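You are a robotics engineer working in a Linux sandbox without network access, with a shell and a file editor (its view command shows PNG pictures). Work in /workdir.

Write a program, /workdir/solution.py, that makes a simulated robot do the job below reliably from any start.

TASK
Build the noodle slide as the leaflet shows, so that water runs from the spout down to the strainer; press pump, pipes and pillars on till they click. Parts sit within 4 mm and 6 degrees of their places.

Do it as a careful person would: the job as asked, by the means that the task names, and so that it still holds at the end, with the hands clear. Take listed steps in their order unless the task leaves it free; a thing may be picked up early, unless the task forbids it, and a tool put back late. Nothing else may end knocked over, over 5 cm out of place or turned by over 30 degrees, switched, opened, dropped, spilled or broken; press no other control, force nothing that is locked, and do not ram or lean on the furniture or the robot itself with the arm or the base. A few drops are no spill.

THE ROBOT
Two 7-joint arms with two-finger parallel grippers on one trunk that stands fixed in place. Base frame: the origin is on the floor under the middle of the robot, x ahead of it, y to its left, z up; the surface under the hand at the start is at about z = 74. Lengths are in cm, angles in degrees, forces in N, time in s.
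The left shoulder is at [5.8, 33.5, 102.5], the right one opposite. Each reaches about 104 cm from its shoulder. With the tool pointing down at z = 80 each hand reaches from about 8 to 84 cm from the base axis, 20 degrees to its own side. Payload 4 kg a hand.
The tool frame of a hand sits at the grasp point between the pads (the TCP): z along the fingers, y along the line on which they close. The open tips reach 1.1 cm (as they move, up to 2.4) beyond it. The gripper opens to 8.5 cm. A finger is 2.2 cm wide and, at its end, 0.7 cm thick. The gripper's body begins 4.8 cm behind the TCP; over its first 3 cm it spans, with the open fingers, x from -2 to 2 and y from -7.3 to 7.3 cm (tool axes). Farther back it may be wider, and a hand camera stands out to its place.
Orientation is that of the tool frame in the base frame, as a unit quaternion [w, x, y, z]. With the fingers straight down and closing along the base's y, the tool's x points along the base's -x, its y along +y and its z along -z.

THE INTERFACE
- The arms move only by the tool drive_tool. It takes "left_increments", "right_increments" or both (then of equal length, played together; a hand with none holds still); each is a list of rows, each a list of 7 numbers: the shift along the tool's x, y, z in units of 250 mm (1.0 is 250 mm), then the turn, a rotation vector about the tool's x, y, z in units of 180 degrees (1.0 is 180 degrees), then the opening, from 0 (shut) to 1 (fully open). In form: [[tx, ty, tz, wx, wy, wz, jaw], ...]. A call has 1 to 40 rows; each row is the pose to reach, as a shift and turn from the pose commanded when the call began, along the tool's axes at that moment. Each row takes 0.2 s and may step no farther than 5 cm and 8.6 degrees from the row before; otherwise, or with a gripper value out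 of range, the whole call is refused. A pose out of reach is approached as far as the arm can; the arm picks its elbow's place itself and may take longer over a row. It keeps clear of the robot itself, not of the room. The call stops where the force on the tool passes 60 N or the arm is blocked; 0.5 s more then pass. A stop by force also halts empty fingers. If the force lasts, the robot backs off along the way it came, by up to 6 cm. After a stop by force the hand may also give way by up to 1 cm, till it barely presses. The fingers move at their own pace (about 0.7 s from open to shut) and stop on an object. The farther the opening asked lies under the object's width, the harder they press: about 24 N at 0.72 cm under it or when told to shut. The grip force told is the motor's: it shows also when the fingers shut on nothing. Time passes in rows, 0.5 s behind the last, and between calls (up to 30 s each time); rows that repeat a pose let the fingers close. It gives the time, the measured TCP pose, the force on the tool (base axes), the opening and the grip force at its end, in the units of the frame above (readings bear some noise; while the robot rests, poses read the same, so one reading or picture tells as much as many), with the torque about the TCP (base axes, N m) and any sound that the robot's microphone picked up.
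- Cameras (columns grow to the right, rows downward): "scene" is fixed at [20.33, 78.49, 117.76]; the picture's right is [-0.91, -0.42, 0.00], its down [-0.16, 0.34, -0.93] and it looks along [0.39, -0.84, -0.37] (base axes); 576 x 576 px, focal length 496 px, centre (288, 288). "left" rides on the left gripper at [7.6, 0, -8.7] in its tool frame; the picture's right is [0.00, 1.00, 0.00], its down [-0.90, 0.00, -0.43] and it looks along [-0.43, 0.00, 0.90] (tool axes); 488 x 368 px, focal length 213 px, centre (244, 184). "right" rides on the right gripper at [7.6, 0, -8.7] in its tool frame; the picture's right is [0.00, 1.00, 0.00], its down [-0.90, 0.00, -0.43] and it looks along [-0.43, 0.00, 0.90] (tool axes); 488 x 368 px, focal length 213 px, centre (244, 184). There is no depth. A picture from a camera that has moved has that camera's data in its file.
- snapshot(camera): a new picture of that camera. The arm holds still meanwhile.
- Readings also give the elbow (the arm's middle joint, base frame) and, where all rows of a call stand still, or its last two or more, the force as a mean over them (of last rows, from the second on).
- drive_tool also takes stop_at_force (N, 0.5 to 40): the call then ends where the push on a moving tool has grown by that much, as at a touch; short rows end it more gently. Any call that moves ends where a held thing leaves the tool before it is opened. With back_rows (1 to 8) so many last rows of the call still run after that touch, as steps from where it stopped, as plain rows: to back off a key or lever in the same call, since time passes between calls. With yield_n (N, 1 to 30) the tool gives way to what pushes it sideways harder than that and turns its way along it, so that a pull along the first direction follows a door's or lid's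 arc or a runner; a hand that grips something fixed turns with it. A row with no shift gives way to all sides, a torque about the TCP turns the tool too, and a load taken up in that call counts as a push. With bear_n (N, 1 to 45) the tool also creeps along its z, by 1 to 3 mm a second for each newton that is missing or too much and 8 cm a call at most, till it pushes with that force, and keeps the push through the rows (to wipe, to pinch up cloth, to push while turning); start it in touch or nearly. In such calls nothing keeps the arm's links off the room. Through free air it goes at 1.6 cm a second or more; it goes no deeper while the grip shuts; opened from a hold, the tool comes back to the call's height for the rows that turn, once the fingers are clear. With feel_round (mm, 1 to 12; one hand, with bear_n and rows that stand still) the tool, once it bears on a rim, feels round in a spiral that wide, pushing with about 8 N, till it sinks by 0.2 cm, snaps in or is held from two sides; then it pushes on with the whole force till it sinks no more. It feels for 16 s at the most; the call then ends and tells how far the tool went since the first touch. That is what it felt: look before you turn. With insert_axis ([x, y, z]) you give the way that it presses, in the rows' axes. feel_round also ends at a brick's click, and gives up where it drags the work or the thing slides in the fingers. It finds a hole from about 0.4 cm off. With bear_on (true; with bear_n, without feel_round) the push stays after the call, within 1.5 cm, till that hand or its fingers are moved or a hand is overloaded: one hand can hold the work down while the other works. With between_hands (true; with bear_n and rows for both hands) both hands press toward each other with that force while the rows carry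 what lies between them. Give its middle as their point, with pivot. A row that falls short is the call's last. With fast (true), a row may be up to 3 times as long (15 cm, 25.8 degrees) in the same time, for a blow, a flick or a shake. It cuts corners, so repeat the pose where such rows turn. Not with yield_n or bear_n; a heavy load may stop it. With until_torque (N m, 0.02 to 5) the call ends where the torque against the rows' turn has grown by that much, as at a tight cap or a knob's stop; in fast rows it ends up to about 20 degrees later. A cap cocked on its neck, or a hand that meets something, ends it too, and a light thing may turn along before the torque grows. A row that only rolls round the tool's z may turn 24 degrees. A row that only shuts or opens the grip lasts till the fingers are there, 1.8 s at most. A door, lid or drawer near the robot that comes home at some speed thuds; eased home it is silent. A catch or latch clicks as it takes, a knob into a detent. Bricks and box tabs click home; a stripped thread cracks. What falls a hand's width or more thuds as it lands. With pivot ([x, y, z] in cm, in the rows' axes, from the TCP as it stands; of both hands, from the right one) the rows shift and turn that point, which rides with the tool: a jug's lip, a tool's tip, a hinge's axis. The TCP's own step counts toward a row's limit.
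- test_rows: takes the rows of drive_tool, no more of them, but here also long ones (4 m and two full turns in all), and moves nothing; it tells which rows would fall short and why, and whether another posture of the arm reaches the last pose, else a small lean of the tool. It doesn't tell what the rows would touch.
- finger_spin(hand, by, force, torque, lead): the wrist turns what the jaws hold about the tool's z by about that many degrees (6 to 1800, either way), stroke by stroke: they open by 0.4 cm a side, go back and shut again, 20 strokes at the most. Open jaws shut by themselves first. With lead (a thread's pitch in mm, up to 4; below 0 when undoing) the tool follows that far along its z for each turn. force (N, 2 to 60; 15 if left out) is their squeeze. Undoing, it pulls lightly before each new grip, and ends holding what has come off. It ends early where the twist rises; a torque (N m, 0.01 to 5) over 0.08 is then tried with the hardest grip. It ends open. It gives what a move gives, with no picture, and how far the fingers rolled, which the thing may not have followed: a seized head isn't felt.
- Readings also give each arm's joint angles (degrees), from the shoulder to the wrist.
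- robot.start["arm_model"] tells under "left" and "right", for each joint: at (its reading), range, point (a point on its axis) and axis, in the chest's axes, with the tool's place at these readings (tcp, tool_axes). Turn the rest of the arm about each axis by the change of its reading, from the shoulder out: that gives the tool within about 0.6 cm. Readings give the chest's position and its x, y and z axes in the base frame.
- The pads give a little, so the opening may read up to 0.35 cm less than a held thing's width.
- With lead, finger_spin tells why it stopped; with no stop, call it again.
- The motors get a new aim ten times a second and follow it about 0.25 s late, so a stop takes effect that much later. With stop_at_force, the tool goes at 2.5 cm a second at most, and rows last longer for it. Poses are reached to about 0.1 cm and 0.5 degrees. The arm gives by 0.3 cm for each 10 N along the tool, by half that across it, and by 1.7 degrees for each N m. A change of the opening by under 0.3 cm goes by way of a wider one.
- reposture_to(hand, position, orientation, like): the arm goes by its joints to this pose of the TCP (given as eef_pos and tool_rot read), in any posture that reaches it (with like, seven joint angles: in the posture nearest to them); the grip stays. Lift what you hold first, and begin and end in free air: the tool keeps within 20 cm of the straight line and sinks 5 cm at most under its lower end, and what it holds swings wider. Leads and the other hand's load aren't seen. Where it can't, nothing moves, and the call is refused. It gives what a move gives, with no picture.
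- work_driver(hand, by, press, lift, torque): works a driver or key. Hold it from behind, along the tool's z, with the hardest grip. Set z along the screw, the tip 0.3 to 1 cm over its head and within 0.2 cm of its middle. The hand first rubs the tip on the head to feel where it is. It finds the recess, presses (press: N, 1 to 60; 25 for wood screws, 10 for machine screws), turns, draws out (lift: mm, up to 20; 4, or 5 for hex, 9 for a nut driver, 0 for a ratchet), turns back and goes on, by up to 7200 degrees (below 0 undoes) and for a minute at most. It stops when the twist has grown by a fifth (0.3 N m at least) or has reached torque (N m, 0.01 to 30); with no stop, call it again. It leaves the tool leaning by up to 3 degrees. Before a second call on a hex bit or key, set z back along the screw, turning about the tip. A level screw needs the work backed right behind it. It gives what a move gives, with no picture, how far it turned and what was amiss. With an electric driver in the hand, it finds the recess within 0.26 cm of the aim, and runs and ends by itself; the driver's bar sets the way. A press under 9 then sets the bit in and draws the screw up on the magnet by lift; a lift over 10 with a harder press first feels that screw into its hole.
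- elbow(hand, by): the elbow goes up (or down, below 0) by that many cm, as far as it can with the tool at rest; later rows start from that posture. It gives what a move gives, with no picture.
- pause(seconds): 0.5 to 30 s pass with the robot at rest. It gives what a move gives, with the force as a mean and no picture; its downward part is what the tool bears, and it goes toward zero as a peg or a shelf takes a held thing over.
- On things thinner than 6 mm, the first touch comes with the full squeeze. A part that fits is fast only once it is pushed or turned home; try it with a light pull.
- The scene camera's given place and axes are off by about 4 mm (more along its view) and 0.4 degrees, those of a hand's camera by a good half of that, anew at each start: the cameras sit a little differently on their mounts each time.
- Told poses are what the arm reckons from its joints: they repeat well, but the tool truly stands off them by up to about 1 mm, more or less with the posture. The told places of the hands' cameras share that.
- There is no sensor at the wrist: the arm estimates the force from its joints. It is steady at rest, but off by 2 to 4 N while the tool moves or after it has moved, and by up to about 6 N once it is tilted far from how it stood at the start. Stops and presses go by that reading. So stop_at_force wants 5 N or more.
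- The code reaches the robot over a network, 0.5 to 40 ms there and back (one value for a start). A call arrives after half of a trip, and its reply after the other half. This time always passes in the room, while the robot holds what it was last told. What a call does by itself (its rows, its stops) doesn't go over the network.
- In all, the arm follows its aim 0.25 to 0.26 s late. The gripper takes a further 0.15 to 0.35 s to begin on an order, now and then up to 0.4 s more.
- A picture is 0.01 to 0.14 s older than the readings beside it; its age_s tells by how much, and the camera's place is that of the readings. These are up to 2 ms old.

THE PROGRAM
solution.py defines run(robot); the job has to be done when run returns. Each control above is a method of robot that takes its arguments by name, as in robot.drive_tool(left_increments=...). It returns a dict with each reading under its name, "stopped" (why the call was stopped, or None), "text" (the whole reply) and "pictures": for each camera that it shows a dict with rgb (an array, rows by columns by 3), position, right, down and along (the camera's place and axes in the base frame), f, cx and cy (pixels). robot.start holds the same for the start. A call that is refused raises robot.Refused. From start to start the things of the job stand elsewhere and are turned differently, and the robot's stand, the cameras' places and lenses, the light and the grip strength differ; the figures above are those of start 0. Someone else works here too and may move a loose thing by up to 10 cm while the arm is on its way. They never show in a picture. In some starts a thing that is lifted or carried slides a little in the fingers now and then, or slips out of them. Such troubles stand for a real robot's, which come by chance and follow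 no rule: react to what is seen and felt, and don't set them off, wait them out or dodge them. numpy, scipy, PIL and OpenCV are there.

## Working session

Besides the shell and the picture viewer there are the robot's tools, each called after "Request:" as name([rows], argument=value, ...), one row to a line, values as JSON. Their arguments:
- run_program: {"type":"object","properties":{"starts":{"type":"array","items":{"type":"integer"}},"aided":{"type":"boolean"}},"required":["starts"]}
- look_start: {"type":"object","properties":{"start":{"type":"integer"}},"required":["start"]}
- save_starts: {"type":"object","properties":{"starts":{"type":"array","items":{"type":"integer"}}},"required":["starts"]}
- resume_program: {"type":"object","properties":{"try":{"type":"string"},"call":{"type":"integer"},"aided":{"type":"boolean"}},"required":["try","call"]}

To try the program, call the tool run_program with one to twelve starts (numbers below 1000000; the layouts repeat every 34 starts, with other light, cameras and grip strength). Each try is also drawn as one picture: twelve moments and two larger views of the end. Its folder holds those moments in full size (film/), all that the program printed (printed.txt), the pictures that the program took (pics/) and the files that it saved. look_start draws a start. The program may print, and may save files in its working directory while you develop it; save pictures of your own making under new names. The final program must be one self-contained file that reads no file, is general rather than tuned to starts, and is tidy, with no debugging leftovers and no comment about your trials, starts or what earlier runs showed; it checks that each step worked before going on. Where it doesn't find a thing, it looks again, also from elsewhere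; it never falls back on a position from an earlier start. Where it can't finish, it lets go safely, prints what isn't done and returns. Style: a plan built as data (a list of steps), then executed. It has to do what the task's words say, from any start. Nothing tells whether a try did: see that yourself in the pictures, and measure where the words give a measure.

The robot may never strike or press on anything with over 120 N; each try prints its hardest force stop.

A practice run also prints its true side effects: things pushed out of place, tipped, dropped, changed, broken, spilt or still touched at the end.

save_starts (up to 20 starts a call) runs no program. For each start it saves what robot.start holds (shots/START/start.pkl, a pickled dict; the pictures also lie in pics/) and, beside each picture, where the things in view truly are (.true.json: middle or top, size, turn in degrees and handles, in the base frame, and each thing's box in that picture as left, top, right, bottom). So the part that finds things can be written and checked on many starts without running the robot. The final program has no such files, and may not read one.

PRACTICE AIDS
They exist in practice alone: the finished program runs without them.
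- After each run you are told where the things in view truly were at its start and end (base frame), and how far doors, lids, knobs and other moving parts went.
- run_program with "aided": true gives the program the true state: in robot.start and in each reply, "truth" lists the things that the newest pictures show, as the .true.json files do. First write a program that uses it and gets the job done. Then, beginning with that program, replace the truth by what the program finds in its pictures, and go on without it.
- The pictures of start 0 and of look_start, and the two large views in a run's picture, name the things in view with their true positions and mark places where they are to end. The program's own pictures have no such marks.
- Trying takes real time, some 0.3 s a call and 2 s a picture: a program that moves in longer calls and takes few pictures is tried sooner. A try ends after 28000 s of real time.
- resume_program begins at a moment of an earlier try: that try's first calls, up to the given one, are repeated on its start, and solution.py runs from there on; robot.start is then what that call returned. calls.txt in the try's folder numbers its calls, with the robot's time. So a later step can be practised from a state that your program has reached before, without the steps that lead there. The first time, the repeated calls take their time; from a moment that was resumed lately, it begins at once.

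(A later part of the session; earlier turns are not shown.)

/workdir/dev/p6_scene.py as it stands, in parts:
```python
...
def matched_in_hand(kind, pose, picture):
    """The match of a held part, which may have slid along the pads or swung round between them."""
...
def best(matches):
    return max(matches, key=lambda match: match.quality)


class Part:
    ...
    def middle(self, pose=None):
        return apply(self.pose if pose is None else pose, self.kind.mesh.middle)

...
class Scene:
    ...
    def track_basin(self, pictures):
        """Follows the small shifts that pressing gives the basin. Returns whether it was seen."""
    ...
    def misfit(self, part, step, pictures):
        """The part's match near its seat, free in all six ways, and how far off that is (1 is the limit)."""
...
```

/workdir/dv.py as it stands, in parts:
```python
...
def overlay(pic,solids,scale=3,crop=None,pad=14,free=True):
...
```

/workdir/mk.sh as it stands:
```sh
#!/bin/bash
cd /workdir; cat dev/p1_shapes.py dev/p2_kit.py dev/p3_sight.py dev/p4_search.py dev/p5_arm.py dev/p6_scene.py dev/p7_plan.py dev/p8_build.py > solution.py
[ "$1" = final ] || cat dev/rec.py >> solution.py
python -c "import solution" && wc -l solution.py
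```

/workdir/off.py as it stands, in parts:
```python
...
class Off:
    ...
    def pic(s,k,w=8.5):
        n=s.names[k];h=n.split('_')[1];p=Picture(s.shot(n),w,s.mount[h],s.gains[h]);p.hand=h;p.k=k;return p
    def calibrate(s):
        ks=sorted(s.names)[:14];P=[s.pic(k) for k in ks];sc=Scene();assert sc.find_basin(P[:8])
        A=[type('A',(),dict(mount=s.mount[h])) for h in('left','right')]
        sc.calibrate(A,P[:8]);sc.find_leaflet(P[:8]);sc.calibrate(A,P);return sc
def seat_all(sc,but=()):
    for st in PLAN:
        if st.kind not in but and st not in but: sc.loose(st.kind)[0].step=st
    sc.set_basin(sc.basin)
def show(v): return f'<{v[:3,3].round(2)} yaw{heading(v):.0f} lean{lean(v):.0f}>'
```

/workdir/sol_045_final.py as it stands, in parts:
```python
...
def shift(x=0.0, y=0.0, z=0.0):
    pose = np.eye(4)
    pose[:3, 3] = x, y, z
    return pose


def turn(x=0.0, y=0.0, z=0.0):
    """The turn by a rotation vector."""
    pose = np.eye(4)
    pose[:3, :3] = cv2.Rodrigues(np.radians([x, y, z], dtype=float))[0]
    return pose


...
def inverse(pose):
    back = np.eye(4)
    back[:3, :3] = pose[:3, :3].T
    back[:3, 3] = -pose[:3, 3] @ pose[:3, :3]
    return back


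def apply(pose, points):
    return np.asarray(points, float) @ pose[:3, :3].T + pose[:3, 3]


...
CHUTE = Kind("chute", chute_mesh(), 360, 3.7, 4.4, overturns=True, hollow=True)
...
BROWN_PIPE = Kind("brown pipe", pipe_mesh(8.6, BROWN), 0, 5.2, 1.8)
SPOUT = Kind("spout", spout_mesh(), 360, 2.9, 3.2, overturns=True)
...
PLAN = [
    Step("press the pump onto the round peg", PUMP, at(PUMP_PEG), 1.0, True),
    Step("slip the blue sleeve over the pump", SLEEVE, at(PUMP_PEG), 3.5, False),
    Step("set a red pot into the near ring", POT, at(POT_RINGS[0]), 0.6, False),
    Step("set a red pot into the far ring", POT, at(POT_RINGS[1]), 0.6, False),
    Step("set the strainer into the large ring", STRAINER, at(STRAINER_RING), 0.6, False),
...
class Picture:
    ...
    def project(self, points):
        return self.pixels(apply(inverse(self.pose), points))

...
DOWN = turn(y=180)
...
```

View /workdir/runs/048_start28/film.png

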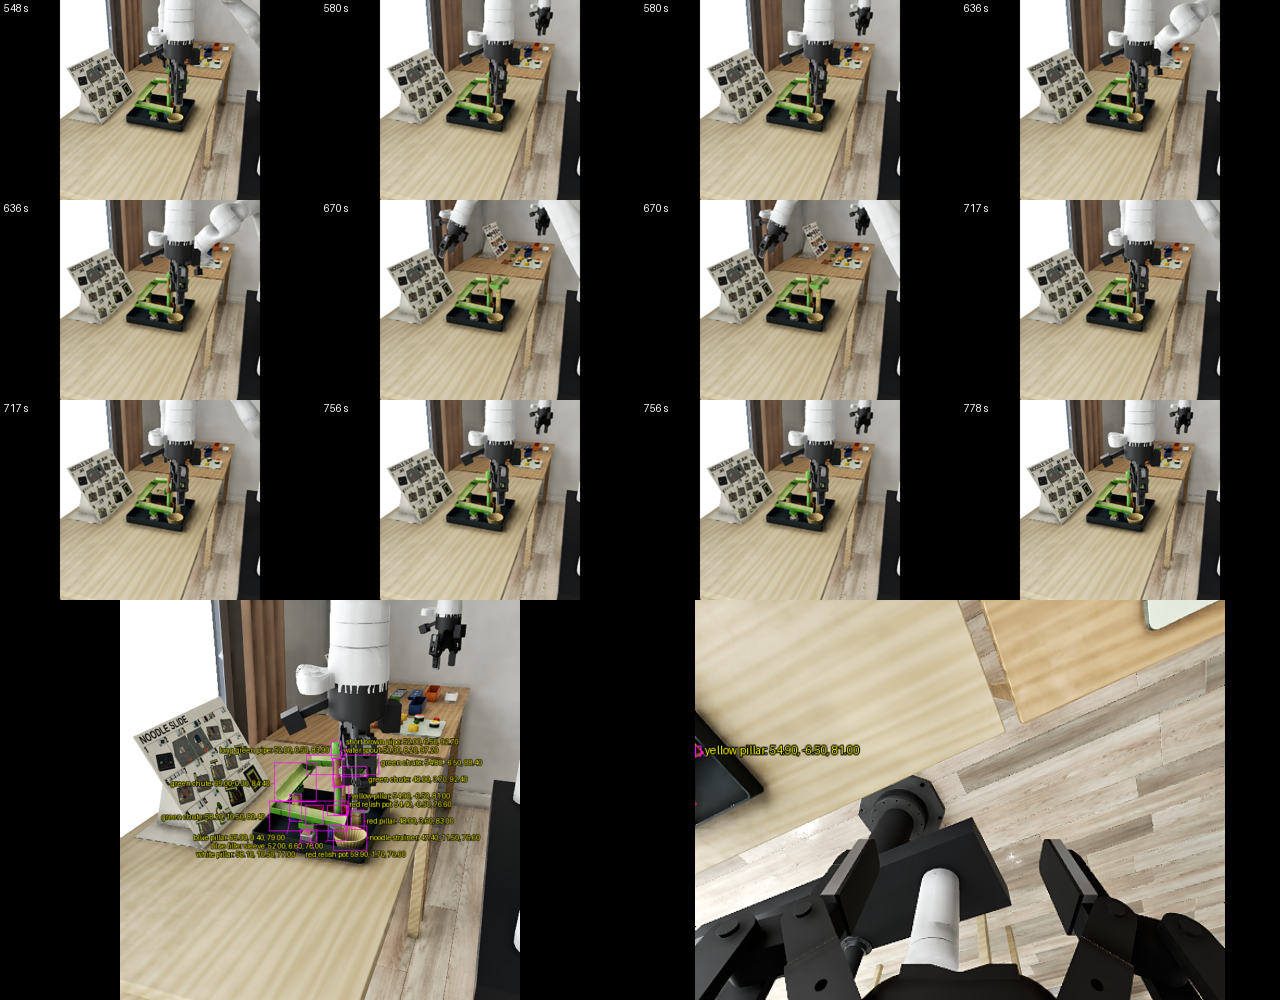

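```bash
cd /workdir; ./mk.sh final; cp solution.py sol_049_final.py; rm -rf dev_049; cp -r dev dev_049; md5sum solution.py; awk 'length>120' solution.py | wc -l; python -m pyflakes solution.py 2>&1 | head; grep -n "open(\|pickle\|truth\|import" solution.py
```

```text
1853 solution.py
851245482a7611b10edad9c003cc7929  solution.py
0
python3.13: No module named pyflakes
7:import functools
8:import itertools
9:from collections import Counter, namedtuple
11:import cv2
12:import numpy as np
13:from scipy.spatial import cKDTree
14:from scipy.spatial.transform import Rotation
866:    def open(self):
1681:        arm.open()
1692:            arm.open()
```

Request:
run_program(starts=[30,31,32,33,54,55,56,57,58,59])

```text
start 30: the program ran to its end; ended at 665 s after 406 calls; force stops 0; side effects: none; picture: runs/049_start30/film.png
truly, at the start (base frame, cm): green chute middle [52.0, 17.7, 76.4], turned 86.0 degrees; green chute middle [59.9, 13.8, 76.4], turned 88.0 degrees; green chute middle [66.2, 15.6, 76.4], turned -90.0 degrees; green chute middle [86.0, 14.9, 76.4], turned -18.0 degrees; blue filter sleeve middle [50.4, -41.9, 75.4], turned -119.0 degrees; water spout middle [43.8, 18.1, 75.6], turned -48.0 degrees; noodle strainer middle [77.3, -59.2, 76.0], turned -154.0 degrees; red relish pot middle [42.6, -21.4, 76.0], turned -14.0 degrees; red relish pot middle [45.3, -53.0, 76.0], turned -100.0 degrees; red pillar middle [73.3, -42.2, 82.4], turned -106.0 degrees; yellow pillar middle [66.9, -33.2, 80.4], turned -101.0 degrees; blue pillar middle [53.6, -64.7, 78.4], turned 124.0 degrees; white pillar middle [61.5, -57.6, 76.4], turned -88.0 degrees; little white pump middle [44.6, -32.3, 76.4], turned 59.0 degrees; long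 green pipe middle [59.2, -40.6, 79.9], turned -57.0 degrees; short brown pipe middle [67.0, -49.4, 78.3], turned -15.0 degrees
truly, at the end (base frame, cm): green chute middle [63.2, -4.5, 80.4], turned 180.0 degrees; green chute middle [52.9, -11.3, 92.4], turned -90.0 degrees; green chute middle [59.7, -21.5, 88.4], turned 1.0 degrees; green chute middle [69.9, -14.7, 84.4], turned 90.0 degrees; blue filter sleeve middle [57.0, -8.5, 76.0], turned -63.0 degrees; water spout middle [55.3, -6.9, 97.2], turned 135.0 degrees; noodle strainer middle [52.3, -3.5, 76.6], turned -50.0 degrees; red relish pot middle [64.9, -13.4, 76.6], turned -22.0 degrees; red relish pot middle [59.3, -15.6, 76.6], turned -92.0 degrees; red pillar middle [52.9, -11.4, 83.0], turned -90.0 degrees; yellow pillar middle [59.8, -21.5, 81.0], turned -90.0 degrees; blue pillar middle [69.9, -14.7, 79.0], turned 180.0 degrees; white pillar middle [63.1, -4.5, 77.0], turned -90.0 degrees; little white pump middle [56.9, -8.5, 77.0], turned 34.0 degrees; long green pipe middle [56.9, -8.5, 83.9], turned -18.0 degrees; short brown pipe middle [56.9, -8.5, 92.7], turned -1.0 degrees

start 31: the program ran to its end; ended at 601 s after 363 calls; force stops 0; side effects: none; picture: runs/049_start31/film.png
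truly, at the start (base frame, cm): green chute middle [47.1, 29.0, 76.4], turned -87.0 degrees; green chute middle [53.6, 30.4, 76.4], turned 90.0 degrees; green chute middle [60.7, 38.3, 76.4], turned 91.0 degrees; green chute middle [77.4, 32.1, 76.4], turned 56.0 degrees; blue filter sleeve middle [50.3, -45.0, 75.4], turned 129.0 degrees; water spout middle [36.7, 26.1, 75.6], turned 172.0 degrees; noodle strainer middle [54.5, -22.0, 76.0], turned 34.0 degrees; red relish pot middle [81.1, -30.9, 76.0], turned -30.0 degrees; red relish pot middle [61.2, -41.2, 76.0], turned 24.0 degrees; red pillar middle [70.0, -28.9, 82.4], turned -41.0 degrees; yellow pillar middle [44.5, -23.4, 80.4], turned 65.0 degrees; blue pillar middle [75.4, -16.3, 78.4], turned -46.0 degrees; white pillar middle [66.4, -18.5, 76.4], turned -57.0 degrees; little white pump middle [46.8, -33.8, 76.4], turned 80.0 degrees; long green pipe middle [55.1, -32.4, 79.9], turned -88.0 degrees; short brown pipe middle [70.4, -38.0, 78.3], turned 125.0 degrees
truly, at the end (base frame, cm): green chute middle [48.0, 3.6, 92.4], turned -90.0 degrees; green chute middle [54.7, -6.6, 88.4], turned 0.0 degrees; green chute middle [64.9, 0.2, 84.4], turned 90.0 degrees; green chute middle [58.2, 10.4, 80.4], turned 180.0 degrees; blue filter sleeve middle [52.0, 6.4, 76.0], turned -168.0 degrees; water spout middle [50.3, 8.1, 97.2], turned 135.0 degrees; noodle strainer middle [47.4, 11.5, 76.6], turned -21.0 degrees; red relish pot middle [59.9, 1.5, 76.6], turned 12.0 degrees; red relish pot middle [54.3, -0.7, 76.6], turned 88.0 degrees; red pillar middle [48.0, 3.6, 83.0], turned -90.0 degrees; yellow pillar middle [54.8, -6.6, 81.0], turned 89.0 degrees; blue pillar middle [64.9, 0.3, 79.0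], turned -91.0 degrees; white pillar middle [58.1, 10.4, 77.0], turned -91.0 degrees; little white pump middle [52.0, 6.4, 77.0], turned 88.0 degrees; long green pipe middle [52.0, 6.4, 83.9], turned -47.0 degrees; short brown pipe middle [52.0, 6.4, 92.7], turned 132.0 degrees

start 32: the program ran to its end; ended at 768 s after 434 calls; force stops 0; side effects: none; picture: runs/049_start32/film.png
truly, at the start (base frame, cm): green chute middle [46.5, 39.8, 76.4], turned -87.0 degrees; green chute middle [53.6, 35.4, 76.4], turned 94.0 degrees; green chute middle [61.0, 34.9, 76.4], turned -88.0 degrees; green chute middle [70.9, 38.5, 76.4], turned 91.0 degrees; blue filter sleeve middle [45.5, -24.6, 75.4], turned 161.0 degrees; water spout middle [37.5, 33.9, 75.6], turned 35.0 degrees; noodle strainer middle [67.8, -19.2, 76.0], turned 158.0 degrees; red relish pot middle [42.1, -12.7, 76.0], turned 74.0 degrees; red relish pot middle [48.7, -33.0, 76.0], turned 93.0 degrees; red pillar middle [74.7, -5.1, 82.4], turned 100.0 degrees; yellow pillar middle [79.6, -18.4, 80.4], turned 22.0 degrees; blue pillar middle [49.5, -16.1, 78.4], turned 21.0 degrees; white pillar middle [66.0, -35.8, 76.4], turned 177.0 degrees; little white pump middle [34.6, 8.0, 76.4], turned -12.0 degrees; long green pipe middle [53.9, -24.3, 79.9], turned -96.0 degrees; short brown pipe middle [44.0, -41.1, 78.3], turned 74.0 degrees
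truly, at the end (base frame, cm): green chute middle [48.0, 8.7, 92.4], turned -90.0 degrees; green chute middle [54.8, -1.5, 88.4], turned 0.0 degrees; green chute middle [65.0, 5.3, 84.4], turned 90.0 degrees; green chute middle [58.2, 15.5, 80.4], turned 180.0 degrees; blue filter sleeve middle [52.0, 11.6, 76.0], turned 150.0 degrees; water spout middle [50.3, 13.2, 97.2], turned 136.0 degrees; noodle strainer middle [47.4, 16.6, 76.6], turned -161.0 degrees; red relish pot middle [54.3, 4.4, 76.6], turned 102.0 degrees; red relish pot middle [59.9, 6.6, 76.6], turned 121.0 degrees; red pillar middle [48.0, 8.6, 83.0], turned 90.0 degrees; yellow pillar middle [54.9, -1.5, 81.0], turned -1.0 degrees; blue pillar middle [65.0, 5.4, 79.0], turned 89.0 degrees; white pillar middle [58.1, 15.5, 77.0], turned -90.0 degrees; little white pump middle [52.0, 11.5, 77.0], turned -90.0 degrees; long green pipe middle [52.0, 11.5, 83.9], turned -66.0 degrees; short brown pipe middle [52.0, 11.5, 92.7], turned 77.0 degrees
set the strainer into the large ring: the strainer slipped out of the fingers
set the strainer into the large ring: the strainer slipped out of the fingers

start 33: the program ran to its end; ended at 597 s after 364 calls; force stops 0; side effects: none; picture: runs/049_start33/film.png
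truly, at the start (base frame, cm): green chute middle [35.1, 33.1, 76.4], turned 106.0 degrees; green chute middle [50.2, 31.2, 76.4], turned 95.0 degrees; green chute middle [71.6, 23.7, 76.4], turned -88.0 degrees; green chute middle [61.2, 24.8, 76.4], turned 72.0 degrees; blue filter sleeve middle [65.8, -31.6, 75.4], turned 106.0 degrees; water spout middle [39.4, 17.8, 75.6], turned 60.0 degrees; noodle strainer middle [36.9, -32.8, 76.0], turned 85.0 degrees; red relish pot middle [62.1, -44.9, 76.0], turned 117.0 degrees; red relish pot middle [39.9, -43.5, 76.0], turned 12.0 degrees; red pillar middle [62.5, -25.1, 82.4], turned -166.0 degrees; yellow pillar middle [49.9, -28.5, 80.4], turned 102.0 degrees; blue pillar middle [70.9, -14.5, 78.4], turned -33.0 degrees; white pillar middle [74.9, -26.9, 76.4], turned -170.0 degrees; little white pump middle [37.6, -22.8, 76.4], turned -43.0 degrees; long green pipe middle [46.5, -35.1, 79.9], turned -100.0 degrees; short brown pipe middle [32.9, -15.2, 78.3], turned -99.0 degrees
truly, at the end (base frame, cm): green chute middle [43.0, -1.4, 92.4], turned -90.0 degrees; green chute middle [53.2, 5.5, 80.4], turned 180.0 degrees; green chute middle [49.8, -11.5, 88.4], turned 0.0 degrees; green chute middle [60.0, -4.7, 84.4], turned 90.0 degrees; blue filter sleeve middle [47.0, 1.5, 76.0], turned 157.0 degrees; water spout middle [45.3, 3.2, 97.2], turned 135.0 degrees; noodle strainer middle [42.4, 6.5, 76.6], turned 90.0 degrees; red relish pot middle [49.3, -5.6, 76.6], turned -169.0 degrees; red relish pot middle [55.0, -3.4, 76.6], turned 64.0 degrees; red pillar middle [43.0, -1.4, 83.0], turned 180.0 degrees; yellow pillar middle [49.9, -11.5, 81.0], turned 89.0 degrees; blue pillar middle [60.0, -4.6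, 79.0], turned -90.0 degrees; white pillar middle [53.1, 5.5, 77.0], turned -180.0 degrees; little white pump middle [47.0, 1.5, 77.0], turned -3.0 degrees; long green pipe middle [47.0, 1.5, 83.9], turned -69.0 degrees; short brown pipe middle [47.0, 1.5, 92.7], turned -58.0 degrees

start 54: the program ran to its end; ended at 652 s after 392 calls; force stops 0; side effects: none; picture: runs/049_start54/film.png
truly, at the start (base frame, cm): green chute middle [45.4, 19.9, 76.4], turned -90.0 degrees; green chute middle [54.5, 18.5, 76.4], turned 89.0 degrees; green chute middle [61.7, 20.4, 76.4], turned -95.0 degrees; green chute middle [79.7, 23.9, 76.4], turned 131.0 degrees; blue filter sleeve middle [45.1, -35.7, 75.4], turned -38.0 degrees; water spout middle [38.7, 18.0, 75.6], turned 74.0 degrees; noodle strainer middle [71.4, -30.8, 76.0], turned -76.0 degrees; red relish pot middle [62.3, -52.9, 76.0], turned -61.0 degrees; red relish pot middle [50.0, -52.7, 76.0], turned 68.0 degrees; red pillar middle [53.7, -37.9, 82.4], turned 145.0 degrees; yellow pillar middle [70.0, -53.0, 80.4], turned 71.0 degrees; blue pillar middle [75.9, -39.8, 78.4], turned -179.0 degrees; white pillar middle [66.1, -42.9, 76.4], turned 86.0 degrees; little white pump middle [37.2, -33.7, 76.4], turned -117.0 degrees; long green pipe middle [60.1, -41.4, 79.9], turned -74.0 degrees; short brown pipe middle [75.5, -16.1, 78.3], turned -88.0 degrees
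truly, at the end (base frame, cm): green chute middle [58.1, 0.5, 80.4], turned -180.0 degrees; green chute middle [47.9, -6.3, 92.4], turned -90.0 degrees; green chute middle [54.8, -16.5, 88.4], turned 0.0 degrees; green chute middle [64.9, -9.7, 84.4], turned 90.0 degrees; blue filter sleeve middle [52.0, -3.6, 76.0], turned -48.0 degrees; water spout middle [50.4, -1.8, 97.2], turned 134.0 degrees; noodle strainer middle [47.3, 1.4, 76.6], turned 32.0 degrees; red relish pot middle [59.9, -8.4, 76.6], turned 2.0 degrees; red relish pot middle [54.3, -10.6, 76.6], turned 148.0 degrees; red pillar middle [48.0, -6.4, 83.0], turned 180.0 degrees; yellow pillar middle [54.8, -16.5, 81.0], turned 90.0 degrees; blue pillar middle [65.0, -9.6, 79.0], turned 179.0 degrees; white pillar middle [58.1, 0.5, 77.0], turned 90.0 degrees; little white pump middle [52.0, -3.5, 77.0], turned -131.0 degrees; long green pipe middle [52.0, -3.5, 83.9], turned -65.0 degrees; short brown pipe middle [52.0, -3.5, 92.7], turned -97.0 degrees
set the strainer into the large ring: the strainer isn't where it was

start 55: the program ran to its end; ended at 1108 s after 565 calls; force stops 0; side effects: none; picture: runs/049_start55/film.png
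truly, at the start (base frame, cm): green chute middle [50.9, 27.6, 76.4], turned -100.0 degrees; green chute middle [59.7, 25.3, 76.4], turned 87.0 degrees; green chute middle [66.2, 25.6, 76.4], turned -90.0 degrees; green chute middle [75.1, 30.7, 76.4], turned -108.0 degrees; blue filter sleeve middle [41.8, 0.6, 75.4], turned -175.0 degrees; water spout middle [41.8, 22.9, 75.6], turned 83.0 degrees; noodle strainer middle [46.0, -28.7, 76.0], turned -132.0 degrees; red relish pot middle [91.4, -32.4, 76.0], turned -88.0 degrees; red relish pot middle [67.3, -28.9, 76.0], turned -127.0 degrees; red pillar middle [64.0, -43.8, 82.4], turned -114.0 degrees; yellow pillar middle [79.5, -25.9, 80.4], turned -175.0 degrees; blue pillar middle [51.3, -39.8, 78.4], turned 169.0 degrees; white pillar middle [82.2, -7.6, 76.4], turned -118.0 degrees; little white pump middle [44.8, -43.3, 76.4], turned -120.0 degrees; long green pipe middle [75.2, -34.2, 79.9], turned -83.0 degrees; short brown pipe middle [70.7, -47.9, 78.3], turned -178.0 degrees
truly, at the end (base frame, cm): green chute middle [70.0, -4.7, 84.4], turned 90.0 degrees; green chute middle [53.0, -1.3, 92.4], turned -90.0 degrees; green chute middle [59.8, -11.5, 88.4], turned 0.0 degrees; green chute middle [63.2, 5.5, 80.4], turned -180.0 degrees; blue filter sleeve middle [57.0, 1.4, 76.0], turned 167.0 degrees; water spout middle [55.4, 3.2, 97.2], turned 134.0 degrees; noodle strainer middle [52.4, 6.5, 76.6], turned 172.0 degrees; red relish pot middle [64.9, -3.4, 76.6], turned -85.0 degrees; red relish pot middle [59.3, -5.6, 76.6], turned -63.0 degrees; red pillar middle [53.0, -1.4, 83.0], turned -91.0 degrees; yellow pillar middle [59.9, -11.5, 81.0], turned 179.0 degrees; blue pillar middle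 [70.0, -4.6, 79.0], turned 180.0 degrees; white pillar middle [63.1, 5.5, 77.0], turned 180.0 degrees; little white pump middle [57.0, 1.5, 77.0], turned 142.0 degrees; long green pipe middle [57.0, 1.5, 83.9], turned -53.0 degrees; short brown pipe middle [57.0, 1.5, 92.7], turned -167.0 degrees
press the pump onto the round peg: the pump slipped out of the fingers
press the pump onto the round peg: the pump slipped out of the fingers
slip the blue sleeve over the pump: the blue sleeve isn't where it was
set a chute on the red pillar: the chute doesn't go on

start 56: the program ran to its end; ended at 596 s after 367 calls; force stops 0; side effects: none; picture: runs/049_start56/film.png
truly, at the start (base frame, cm): green chute middle [49.9, 17.8, 76.4], turned -88.0 degrees; green chute middle [59.5, 23.0, 76.4], turned 86.0 degrees; green chute middle [66.2, 20.6, 76.4], turned -90.0 degrees; green chute middle [77.6, 25.7, 76.4], turned 111.0 degrees; blue filter sleeve middle [42.8, -12.8, 75.4], turned 86.0 degrees; water spout middle [42.0, 16.1, 75.6], turned -51.0 degrees; noodle strainer middle [46.0, -48.6, 76.0], turned -77.0 degrees; red relish pot middle [52.4, -29.3, 76.0], turned 41.0 degrees; red relish pot middle [57.3, -39.0, 76.0], turned -66.0 degrees; red pillar middle [71.0, -38.1, 82.4], turned -114.0 degrees; yellow pillar middle [41.9, -25.7, 80.4], turned 70.0 degrees; blue pillar middle [84.8, -38.9, 78.4], turned 54.0 degrees; white pillar middle [67.5, -29.9, 76.4], turned -69.0 degrees; little white pump middle [49.0, -36.6, 76.4], turned -166.0 degrees; long green pipe middle [71.5, -45.7, 79.9], turned -78.0 degrees; short brown pipe middle [42.9, -19.9, 78.3], turned 120.0 degrees
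truly, at the end (base frame, cm): green chute middle [63.1, 0.4, 80.4], turned 180.0 degrees; green chute middle [52.8, -6.4, 92.4], turned -90.0 degrees; green chute middle [59.7, -16.6, 88.4], turned 0.0 degrees; green chute middle [69.9, -9.8, 84.4], turned 90.0 degrees; blue filter sleeve middle [56.9, -3.6, 76.0], turned 84.0 degrees; noodle strainer middle [52.2, 1.4, 76.6], turned -107.0 degrees; red relish pot middle [59.2, -10.7, 76.6], turned 97.0 degrees; red relish pot middle [64.8, -8.5, 76.6], turned -34.0 degrees; red pillar middle [52.9, -6.5, 83.0], turned -90.0 degrees; yellow pillar middle [59.7, -16.6, 81.0], turned 90.0 degrees; blue pillar middle [69.9, -9.7, 79.0], turned 90.0 degrees; white pillar middle [63.0, 0.4, 77.0], turned -180.0 degrees; little white pump middle [56.9, -3.6, 77.0], turned 162.0 degrees; long green pipe middle [56.9, -3.6, 83.9], turned -23.0 degrees; short brown pipe middle [56.9, -3.6, 92.7], turned 162.0 degrees

start 57: the program ran to its end; ended at 706 s after 402 calls; force stops 0; side effects: none; picture: runs/049_start57/film.png
truly, at the start (base frame, cm): green chute middle [32.4, 7.0, 76.4], turned -93.0 degrees; green chute middle [46.1, 28.5, 76.4], turned 106.0 degrees; green chute middle [63.1, 22.5, 76.4], turned -167.0 degrees; green chute middle [63.4, 39.8, 76.4], turned 114.0 degrees; blue filter sleeve middle [51.6, -19.1, 75.4], turned -154.0 degrees; water spout middle [47.5, 44.2, 75.6], turned 6.0 degrees; noodle strainer middle [41.5, -22.9, 76.0], turned 92.0 degrees; red relish pot middle [35.7, -32.9, 76.0], turned 38.0 degrees; red relish pot middle [31.2, -18.7, 76.0], turned -17.0 degrees; red pillar middle [63.6, -20.8, 82.4], turned 37.0 degrees; yellow pillar middle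 [62.7, -27.8, 80.4], turned -169.0 degrees; blue pillar middle [39.2, -42.1, 78.4], turned -75.0 degrees; white pillar middle [50.0, -37.0, 76.4], turned -45.0 degrees; little white pump middle [49.0, -49.7, 76.4], turned -179.0 degrees; long green pipe middle [55.8, -29.9, 79.9], turned -102.0 degrees; short brown pipe middle [69.1, -26.7, 78.3], turned 132.0 degrees
truly, at the end (base frame, cm): green chute middle [43.0, 3.6, 92.4], turned -90.0 degrees; green chute middle [53.1, 10.5, 80.4], turned -180.0 degrees; green chute middle [49.7, -6.6, 88.4], turned -1.0 degrees; green chute middle [60.0, 0.2, 84.4], turned 90.0 degrees; blue filter sleeve middle [46.9, 6.5, 76.0], turned -125.0 degrees; water spout middle [45.3, 8.1, 97.2], turned 137.0 degrees; noodle strainer middle [42.3, 11.5, 76.6], turned 134.0 degrees; red relish pot middle [54.9, 1.5, 76.6], turned 81.0 degrees; red relish pot middle [49.3, -0.6, 76.6], turned 1.0 degrees; red pillar middle [42.9, 3.6, 83.0], turned 0.0 degrees; yellow pillar middle [49.8, -6.6, 81.0], turned -91.0 degrees; blue pillar middle [59.9, 0.3, 79.0], turned -91.0 degrees; white pillar middle [53.1, 10.4, 77.0], turned 0.0 degrees; little white pump middle [47.0, 6.4, 77.0], turned 179.0 degrees; long green pipe middle [47.0, 6.4, 83.9], turned -66.0 degrees; short brown pipe middle [47.0, 6.4, 92.7], turned 119.0 degrees
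set a red pot into the far ring: the red pot isn't where it was

start 58: the program ran to its end; ended at 704 s after 401 calls; force stops 0; side effects: none; picture: runs/049_start58/film.png
truly, at the start (base frame, cm): green chute middle [51.3, 31.2, 76.4], turned -94.0 degrees; green chute middle [58.6, 22.7, 76.4], turned 88.0 degrees; green chute middle [65.5, 29.9, 76.4], turned -90.0 degrees; green chute middle [79.7, 27.0, 76.4], turned 58.0 degrees; blue filter sleeve middle [43.6, -35.3, 75.4], turned -150.0 degrees; water spout middle [44.9, 18.5, 75.6], turned -93.0 degrees; noodle strainer middle [53.5, -31.9, 76.0], turned 93.0 degrees; red relish pot middle [69.4, -45.7, 76.0], turned -97.0 degrees; red relish pot middle [51.4, -53.5, 76.0], turned -29.0 degrees; red pillar middle [58.9, -50.4, 82.4], turned 87.0 degrees; yellow pillar middle [68.2, -25.5, 80.4], turned 96.0 degrees; blue pillar middle [76.2, -33.4, 78.4], turned 52.0 degrees; white pillar middle [42.5, -14.4, 76.4], turned -118.0 degrees; little white pump middle [47.6, -23.2, 76.4], turned 45.0 degrees; long green pipe middle [62.1, -36.1, 79.9], turned -120.0 degrees; short brown pipe middle [52.8, -42.5, 78.3], turned -145.0 degrees
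truly, at the end (base frame, cm): green chute middle [63.2, 5.3, 80.4], turned 179.0 degrees; green chute middle [70.0, -4.9, 84.4], turned 89.0 degrees; green chute middle [59.8, -11.7, 88.4], turned 0.0 degrees; green chute middle [52.9, -1.5, 92.4], turned -90.0 degrees; blue filter sleeve middle [57.0, 1.3, 76.0], turned -109.0 degrees; water spout middle [55.3, 3.0, 97.2], turned 135.0 degrees; noodle strainer middle [52.3, 6.3, 76.6], turned 47.0 degrees; red relish pot middle [59.2, -5.7, 76.6], turned -24.0 degrees; red relish pot middle [64.9, -3.7, 76.6], turned 107.0 degrees; red pillar middle [53.0, -1.6, 83.0], turned 90.0 degrees; yellow pillar middle [59.8, -11.7, 81.0], turned 89.0 degrees; blue pillar middle [69.9, -4.8, 79.0], turned 90.0 degrees; white pillar middle [63.1, 5.3, 77.0], turned -90.0 degrees; little white pump middle [57.0, 1.3, 77.0], turned -26.0 degrees; long green pipe middle [57.0, 1.3, 83.9], turned -94.0 degrees; short brown pipe middle [57.0, 1.3, 92.7], turned -129.0 degrees
slip the blue sleeve over the pump: the blue sleeve isn't where it was

start 59: the program ran to its end; ended at 717 s after 415 calls; force stops 0; side effects: none; picture: runs/049_start59/film.png
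truly, at the start (base frame, cm): green chute middle [49.9, 35.1, 76.4], turned -66.0 degrees; green chute middle [70.6, 49.5, 76.4], turned 82.0 degrees; green chute middle [61.3, 33.8, 76.4], turned -92.0 degrees; green chute middle [74.7, 26.0, 76.4], turned 95.0 degrees; blue filter sleeve middle [37.2, 0.1, 75.4], turned -173.0 degrees; water spout middle [39.3, 29.1, 75.6], turned 119.0 degrees; noodle strainer middle [51.0, -18.3, 76.0], turned -92.0 degrees; red relish pot middle [84.2, -19.0, 76.0], turned -29.0 degrees; red relish pot middle [57.4, -36.2, 76.0], turned 95.0 degrees; red pillar middle [59.6, -17.4, 82.4], turned 63.0 degrees; yellow pillar middle [52.7, -28.9, 80.4], turned -90.0 degrees; blue pillar middle [42.4, -23.0, 78.4], turned 176.0 degrees; white pillar middle [47.1, -30.3, 76.4], turned 179.0 degrees; little white pump middle [40.3, -39.1, 76.4], turned 73.0 degrees; long green pipe middle [71.7, -16.1, 79.9], turned -81.0 degrees; short brown pipe middle [66.2, -31.2, 78.3], turned -151.0 degrees
truly, at the end (base frame, cm): green chute middle [54.7, -1.6, 88.4], turned 0.0 degrees; green chute middle [47.9, 8.6, 92.4], turned -90.0 degrees; green chute middle [64.9, 5.2, 84.4], turned 90.0 degrees; green chute middle [58.1, 15.4, 80.4], turned -180.0 degrees; blue filter sleeve middle [51.9, 11.4, 76.0], turned -168.0 degrees; water spout middle [50.3, 13.0, 97.2], turned 135.0 degrees; noodle strainer middle [47.3, 16.5, 76.6], turned -9.0 degrees; red relish pot middle [59.9, 6.5, 76.6], turned -29.0 degrees; red relish pot middle [54.3, 4.3, 76.6], turned 163.0 degrees; red pillar middle [47.9, 8.5, 83.0], turned 90.0 degrees; yellow pillar middle [54.8, -1.6, 81.0], turned -90.0 degrees; blue pillar middle [64.9, 5.3,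 79.0], turned -91.0 degrees; white pillar middle [58.0, 15.4, 77.0], turned -90.0 degrees; little white pump middle [51.9, 11.4, 77.0], turned 60.0 degrees; long green pipe middle [51.9, 11.4, 83.9], turned -48.0 degrees; short brown pipe middle [51.9, 11.4, 92.7], turned -160.0 degrees
press the white pillar onto the white peg: the white pillar isn't where it was
```

View /workdir/runs/049_start56/film.png

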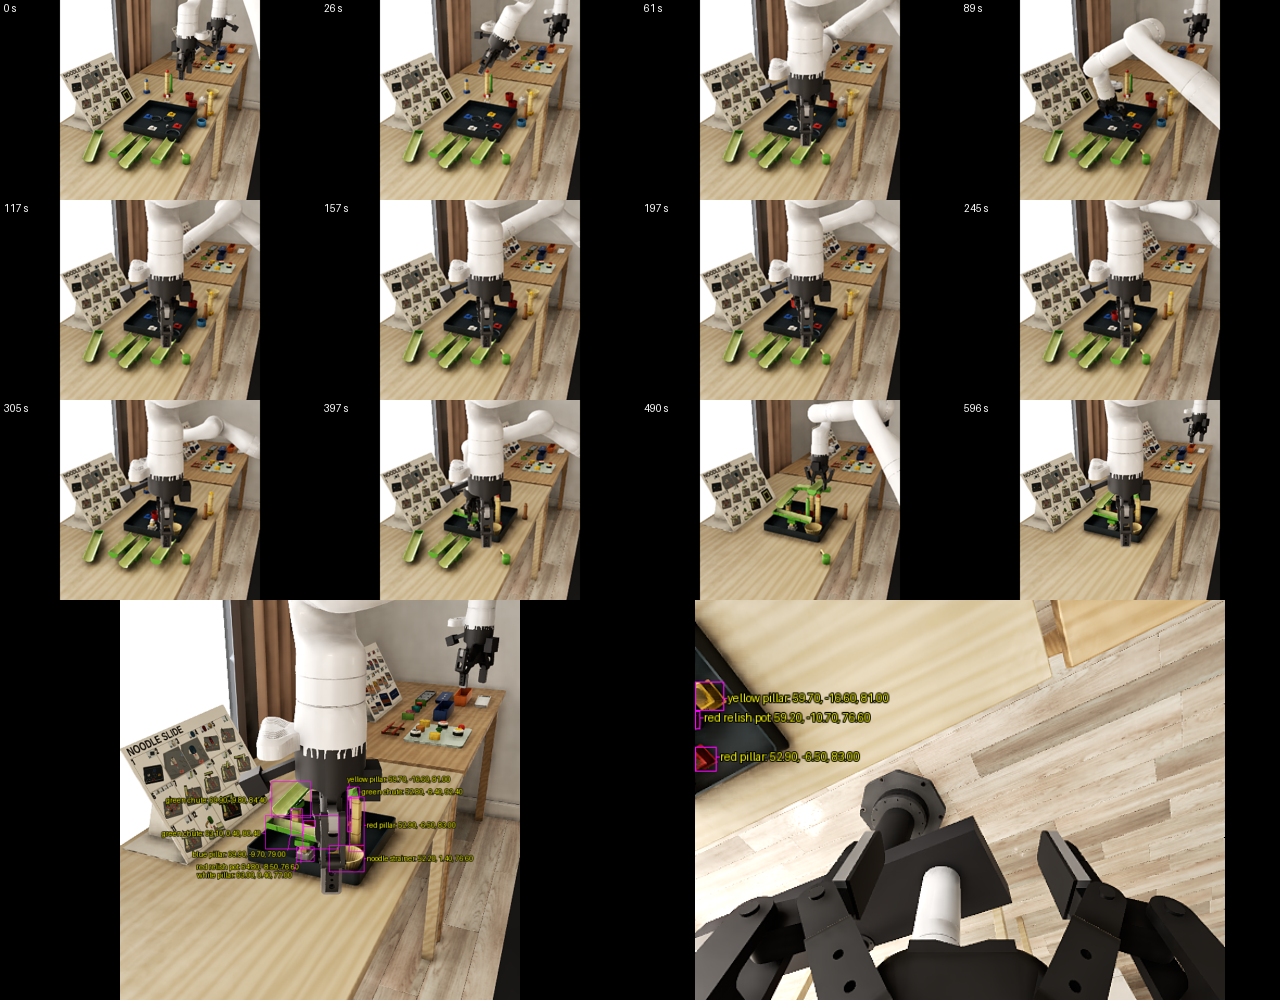

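```bash
cd /workdir; ls runs/049_start56 runs/049_start56/film; ls runs/049_start56/pics | tail -20; cat off.py
```

```text
runs/049_start56:
calls.txt
film
film.png
pics
printed.txt
solution.py

runs/049_start56/film:
00_0s.png
01_26s.png
02_61s.png
03_89s.png
04_117s.png
05_157s.png
06_197s.png
07_245s.png
08_305s.png
09_397s.png
10_490s.png
11_596s.png
379_left.json
379_left.png
384_right.json
384_right.png
388_right.json
388_right.png
390_right.json
390_right.png
396_right.json
396_right.png
401_right.json
401_right.png
403_right.json
403_right.png
405_right.json
405_right.png
409_left.json
409_left.png
411_left.json
411_left.png
# offline access to the pictures of a run without rec.pkl
from dv import *
import os
class Off:
    def __init__(s,run):
        s.dir=f'/workdir/runs/{run}/pics/';s.mount={h:np.zeros(6) for h in('left','right')}
        s.names={int(f.split('_')[0]):f[:-4] for f in sorted(os.listdir(s.dir)) if f.endswith('.png') and not f.startswith('000')}
        s.gains={h:Picture(s.shot('000_'+h),8.5,s.mount[h]).gains for h in s.mount}
    def shot(s,name):
        d=json.load(open(s.dir+name+'.json'));d['rgb']=cv2.imread(s.dir+name+'.png')[...,::-1].copy();return d
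    def pic(s,k,w=8.5):
        n=s.names[k];h=n.split('_')[1];p=Picture(s.shot(n),w,s.mount[h],s.gains[h]);p.hand=h;p.k=k;return p
    def calibrate(s):
        ks=sorted(s.names)[:14];P=[s.pic(k) for k in ks];sc=Scene();assert sc.find_basin(P[:8])
        A=[type('A',(),dict(mount=s.mount[h])) for h in('left','right')]
        sc.calibrate(A,P[:8]);sc.find_leaflet(P[:8]);sc.calibrate(A,P);return sc
def seat_all(sc,but=()):
    for st in PLAN:
        if st.kind not in but and st not in but: sc.loose(st.kind)[0].step=st
    sc.set_basin(sc.basin)
def show(v): return f'<{v[:3,3].round(2)} yaw{heading(v):.0f} lean{lean(v):.0f}>'
```

```bash
cd /workdir; cat > t81.py <<'EOF'
from off import *
o=Off('049_start56');sc=o.calibrate();seat_all(sc)
ks=[396,401,403,405,409,411];P=[o.pic(k,4.7 if k==396 else 8.5) for k in ks]
sc.track_basin(P[1:]);sp=[p for p in sc.parts if p.kind is SPOUT][0]
for g in ([P[0]],P[1:]):
    f,m=sc.misfit(sp,PLAN[-1],g);print(round(f.quality,2),show(f.pose),apply(f.pose,SPOUT.mesh.middle).round(2),round(m,2))
ims=[]
for p in P:
    u=p.project(sp.middle()[None])[0].astype(int);im=cv2.copyMakeBorder(p.rgb.astype(np.uint8),100,100,100,100,cv2.BORDER_CONSTANT)
    ims.append(cv2.resize(im[u[1]+10:u[1]+190,u[0]+10:u[0]+190],(450,450),interpolation=cv2.INTER_CUBIC))
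cv2.imwrite('v/a.png',np.vstack([np.hstack(ims[:3]),np.hstack(ims[3:])])[...,::-1])
EOF
python t81.py
```

```text
0.4 <[56.89 -3.56 98.72] yaw135 lean0> [ 55.24  -1.91 100.3 ] 3.9
0.49 <[56.88 -3.57 95.58] yaw135 lean0> [55.24 -1.92 97.18] 0.08
```

View /workdir/v/a.png

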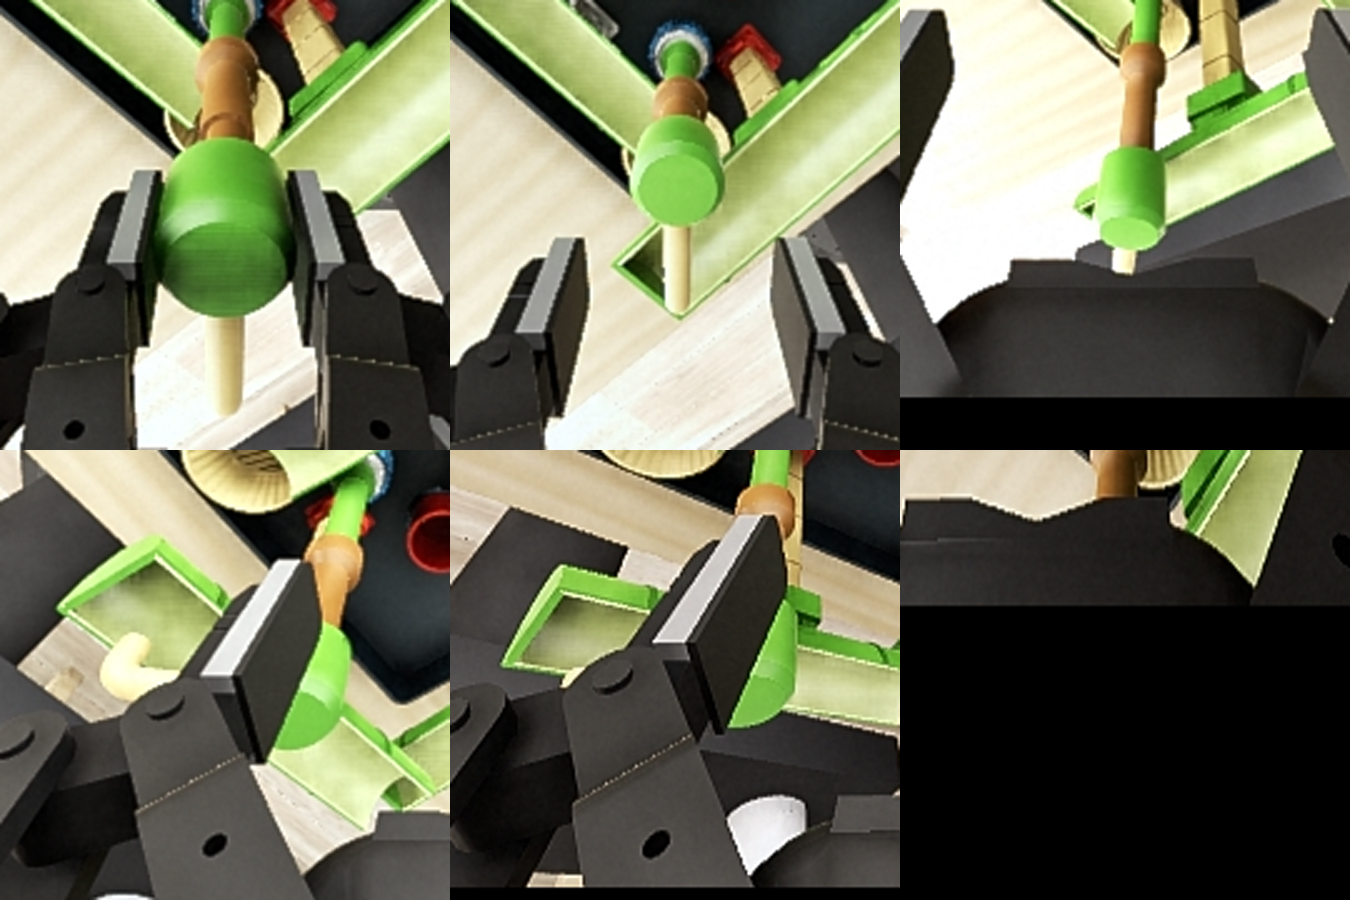

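```bash
cd /workdir; python - <<'EOF'
from off import *
o=Off('049_start55');ks=sorted(o.names);print(len(ks),ks[-60:])
ims=[]
for k in ks[-48:-12]:
    im=cv2.resize(cv2.imread(o.dir+o.names[k]+'.png'),(244,184),interpolation=cv2.INTER_AREA);cv2.putText(im,o.names[k],(3,14),0,.5,(0,0,255),1);ims.append(im)
cv2.imwrite('v/a.png',np.vstack([np.hstack(ims[i:i+6]) for i in range(0,36,6)]))
EOF
```

```text
159 [378, 382, 384, 388, 394, 398, 402, 404, 408, 413, 419, 423, 425, 429, 434, 438, 443, 445, 450, 455, 460, 465, 467, 471, 476, 479, 483, 485, 490, 499, 508, 517, 522, 526, 528, 530, 532, 535, 537, 539, 541, 546, 550, 552, 557, 562, 566, 570, 572, 576, 582, 586, 590, 592, 596, 601, 604, 606, 609, 611]
```

View /workdir/v/a.png

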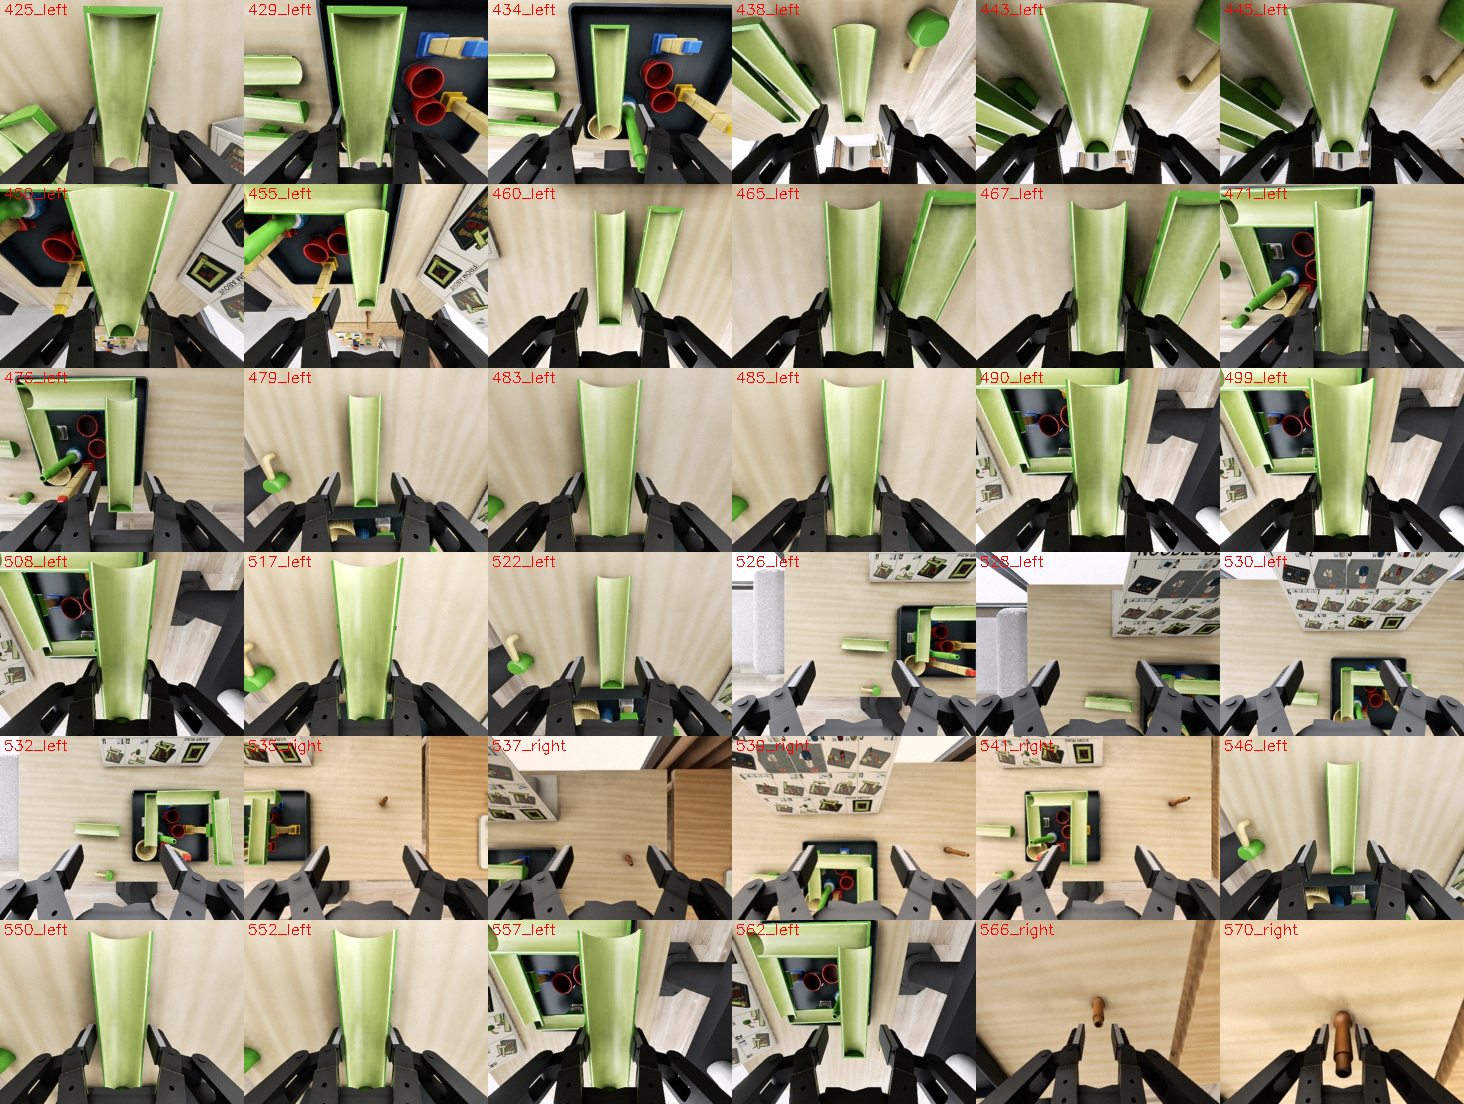

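```bash
cd /workdir; cat > t82.py <<'EOF'
from off import *
o=Off('049_start55');sc=o.calibrate();seat_all(sc,(CHUTE,BROWN_PIPE,SPOUT))
g=inverse(shift(0,0,3.7)@DOWN)
P={k:o.pic(k,4.39) for k in (485,490,499,508,517,552,557)}
ims=[]
for k,p in P.items():
    ms=[matched_in_hand(CHUTE,p.tool@inverse(shift(0,0,3.7)@turn(z=y)@DOWN),p) for y in (0,180)]
    m=best(ms);h=inverse(p.tool)@m.pose
    print(k,'tool',show(p.tool@DOWN),'q%.2f e%.2f'%(m.quality,m.edges),'hold',h[:3,3].round(2),'pose',show(m.pose))
    ims.append(overlay(p,[(CHUTE.mesh,m.pose)],2,(160,0,330,368),free=False))
print(show(sc.basin@PLAN[13].place))
cv2.imwrite('v/a.png',np.hstack(ims[:4]+ims[-1:])[...,::-1])
EOF
python t82.py; sed -n '/^4[4-7][0-9] /p' runs/049_start55/calls.txt | tr '\n' ';'
```

```text
485 tool <[59.69 25.3  77.76] yaw-93 lean0> q0.32 e0.49 hold [-0.01  0.02  3.65] pose <[59.71 25.31 74.11] yaw87 lean0>
490 tool <[52.98  0.27 97.14] yaw90 lean1> q0.30 e0.47 hold [0.04 0.02 3.66] pose <[52.95  0.2  93.49] yaw-90 lean1>
499 tool <[5.281e+01 3.000e-02 9.710e+01] yaw90 lean0> q0.31 e0.49 hold [ 0.08 -0.02  3.48] pose <[ 5.282e+01 -4.000e-02  9.362e+01] yaw-90 lean1>
508 tool <[5.282e+01 3.000e-02 9.702e+01] yaw91 lean1> q0.30 e0.48 hold [0.22 0.09 3.63] pose <[52.71 -0.14 93.39] yaw-90 lean1>
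517 tool <[59.54 25.25 80.54] yaw-92 lean1> q0.25 e0.39 hold [ 0.72 -0.03  3.68] pose <[59.52 25.88 76.84] yaw-93 lean3>
552 tool <[60.06 25.25 77.84] yaw-94 lean0> q0.32 e0.50 hold [0.08 0.01 3.67] pose <[60.06 25.33 74.17] yaw87 lean0>
557 tool <[52.94 -1.32 97.08] yaw90 lean0> q0.30 e0.44 hold [ 0.25 -0.01  3.57] pose <[52.96 -1.57 93.5 ] yaw90 lean8>
<[52.95 -1.39 90.  ] yaw-90 lean0>
440 824.2 s drive_tool;441 824.2 s snapshot;442 826.3 s drive_tool;443 826.4 s snapshot;444 828.9 s drive_tool;445 833.9 s drive_tool;446 834.8 s drive_tool;447 835.5 s drive_tool;448 835.5 s snapshot;449 839.1 s drive_tool;450 841.1 s drive_tool;451 843.2 s drive_tool;452 860.0 s drive_tool;453 860.9 s drive_tool;454 861.7 s drive_tool;455 862.4 s drive_tool;456 862.4 s snapshot;457 866.4 s drive_tool;458 868.1 s drive_tool;459 870.3 s drive_tool;460 887.0 s drive_tool;461 888.0 s drive_tool;462 888.7 s drive_tool;463 889.4 s drive_tool;464 889.5 s snapshot;465 892.9 s drive_tool;466 894.7 s drive_tool;467 896.8 s drive_tool;468 913.5 s drive_tool;469 914.7 s drive_tool;470 919.6 s drive_tool;471 920.6 s drive_tool;472 922.5 s drive_tool;473 922.5 s snapshot;474 925.6 s drive_tool;475 928.1 s drive_tool;476 929.6 s drive_tool;477 931.1 s drive_tool;478 931.1 s snapshot;479 932.8 s drive_tool;
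```

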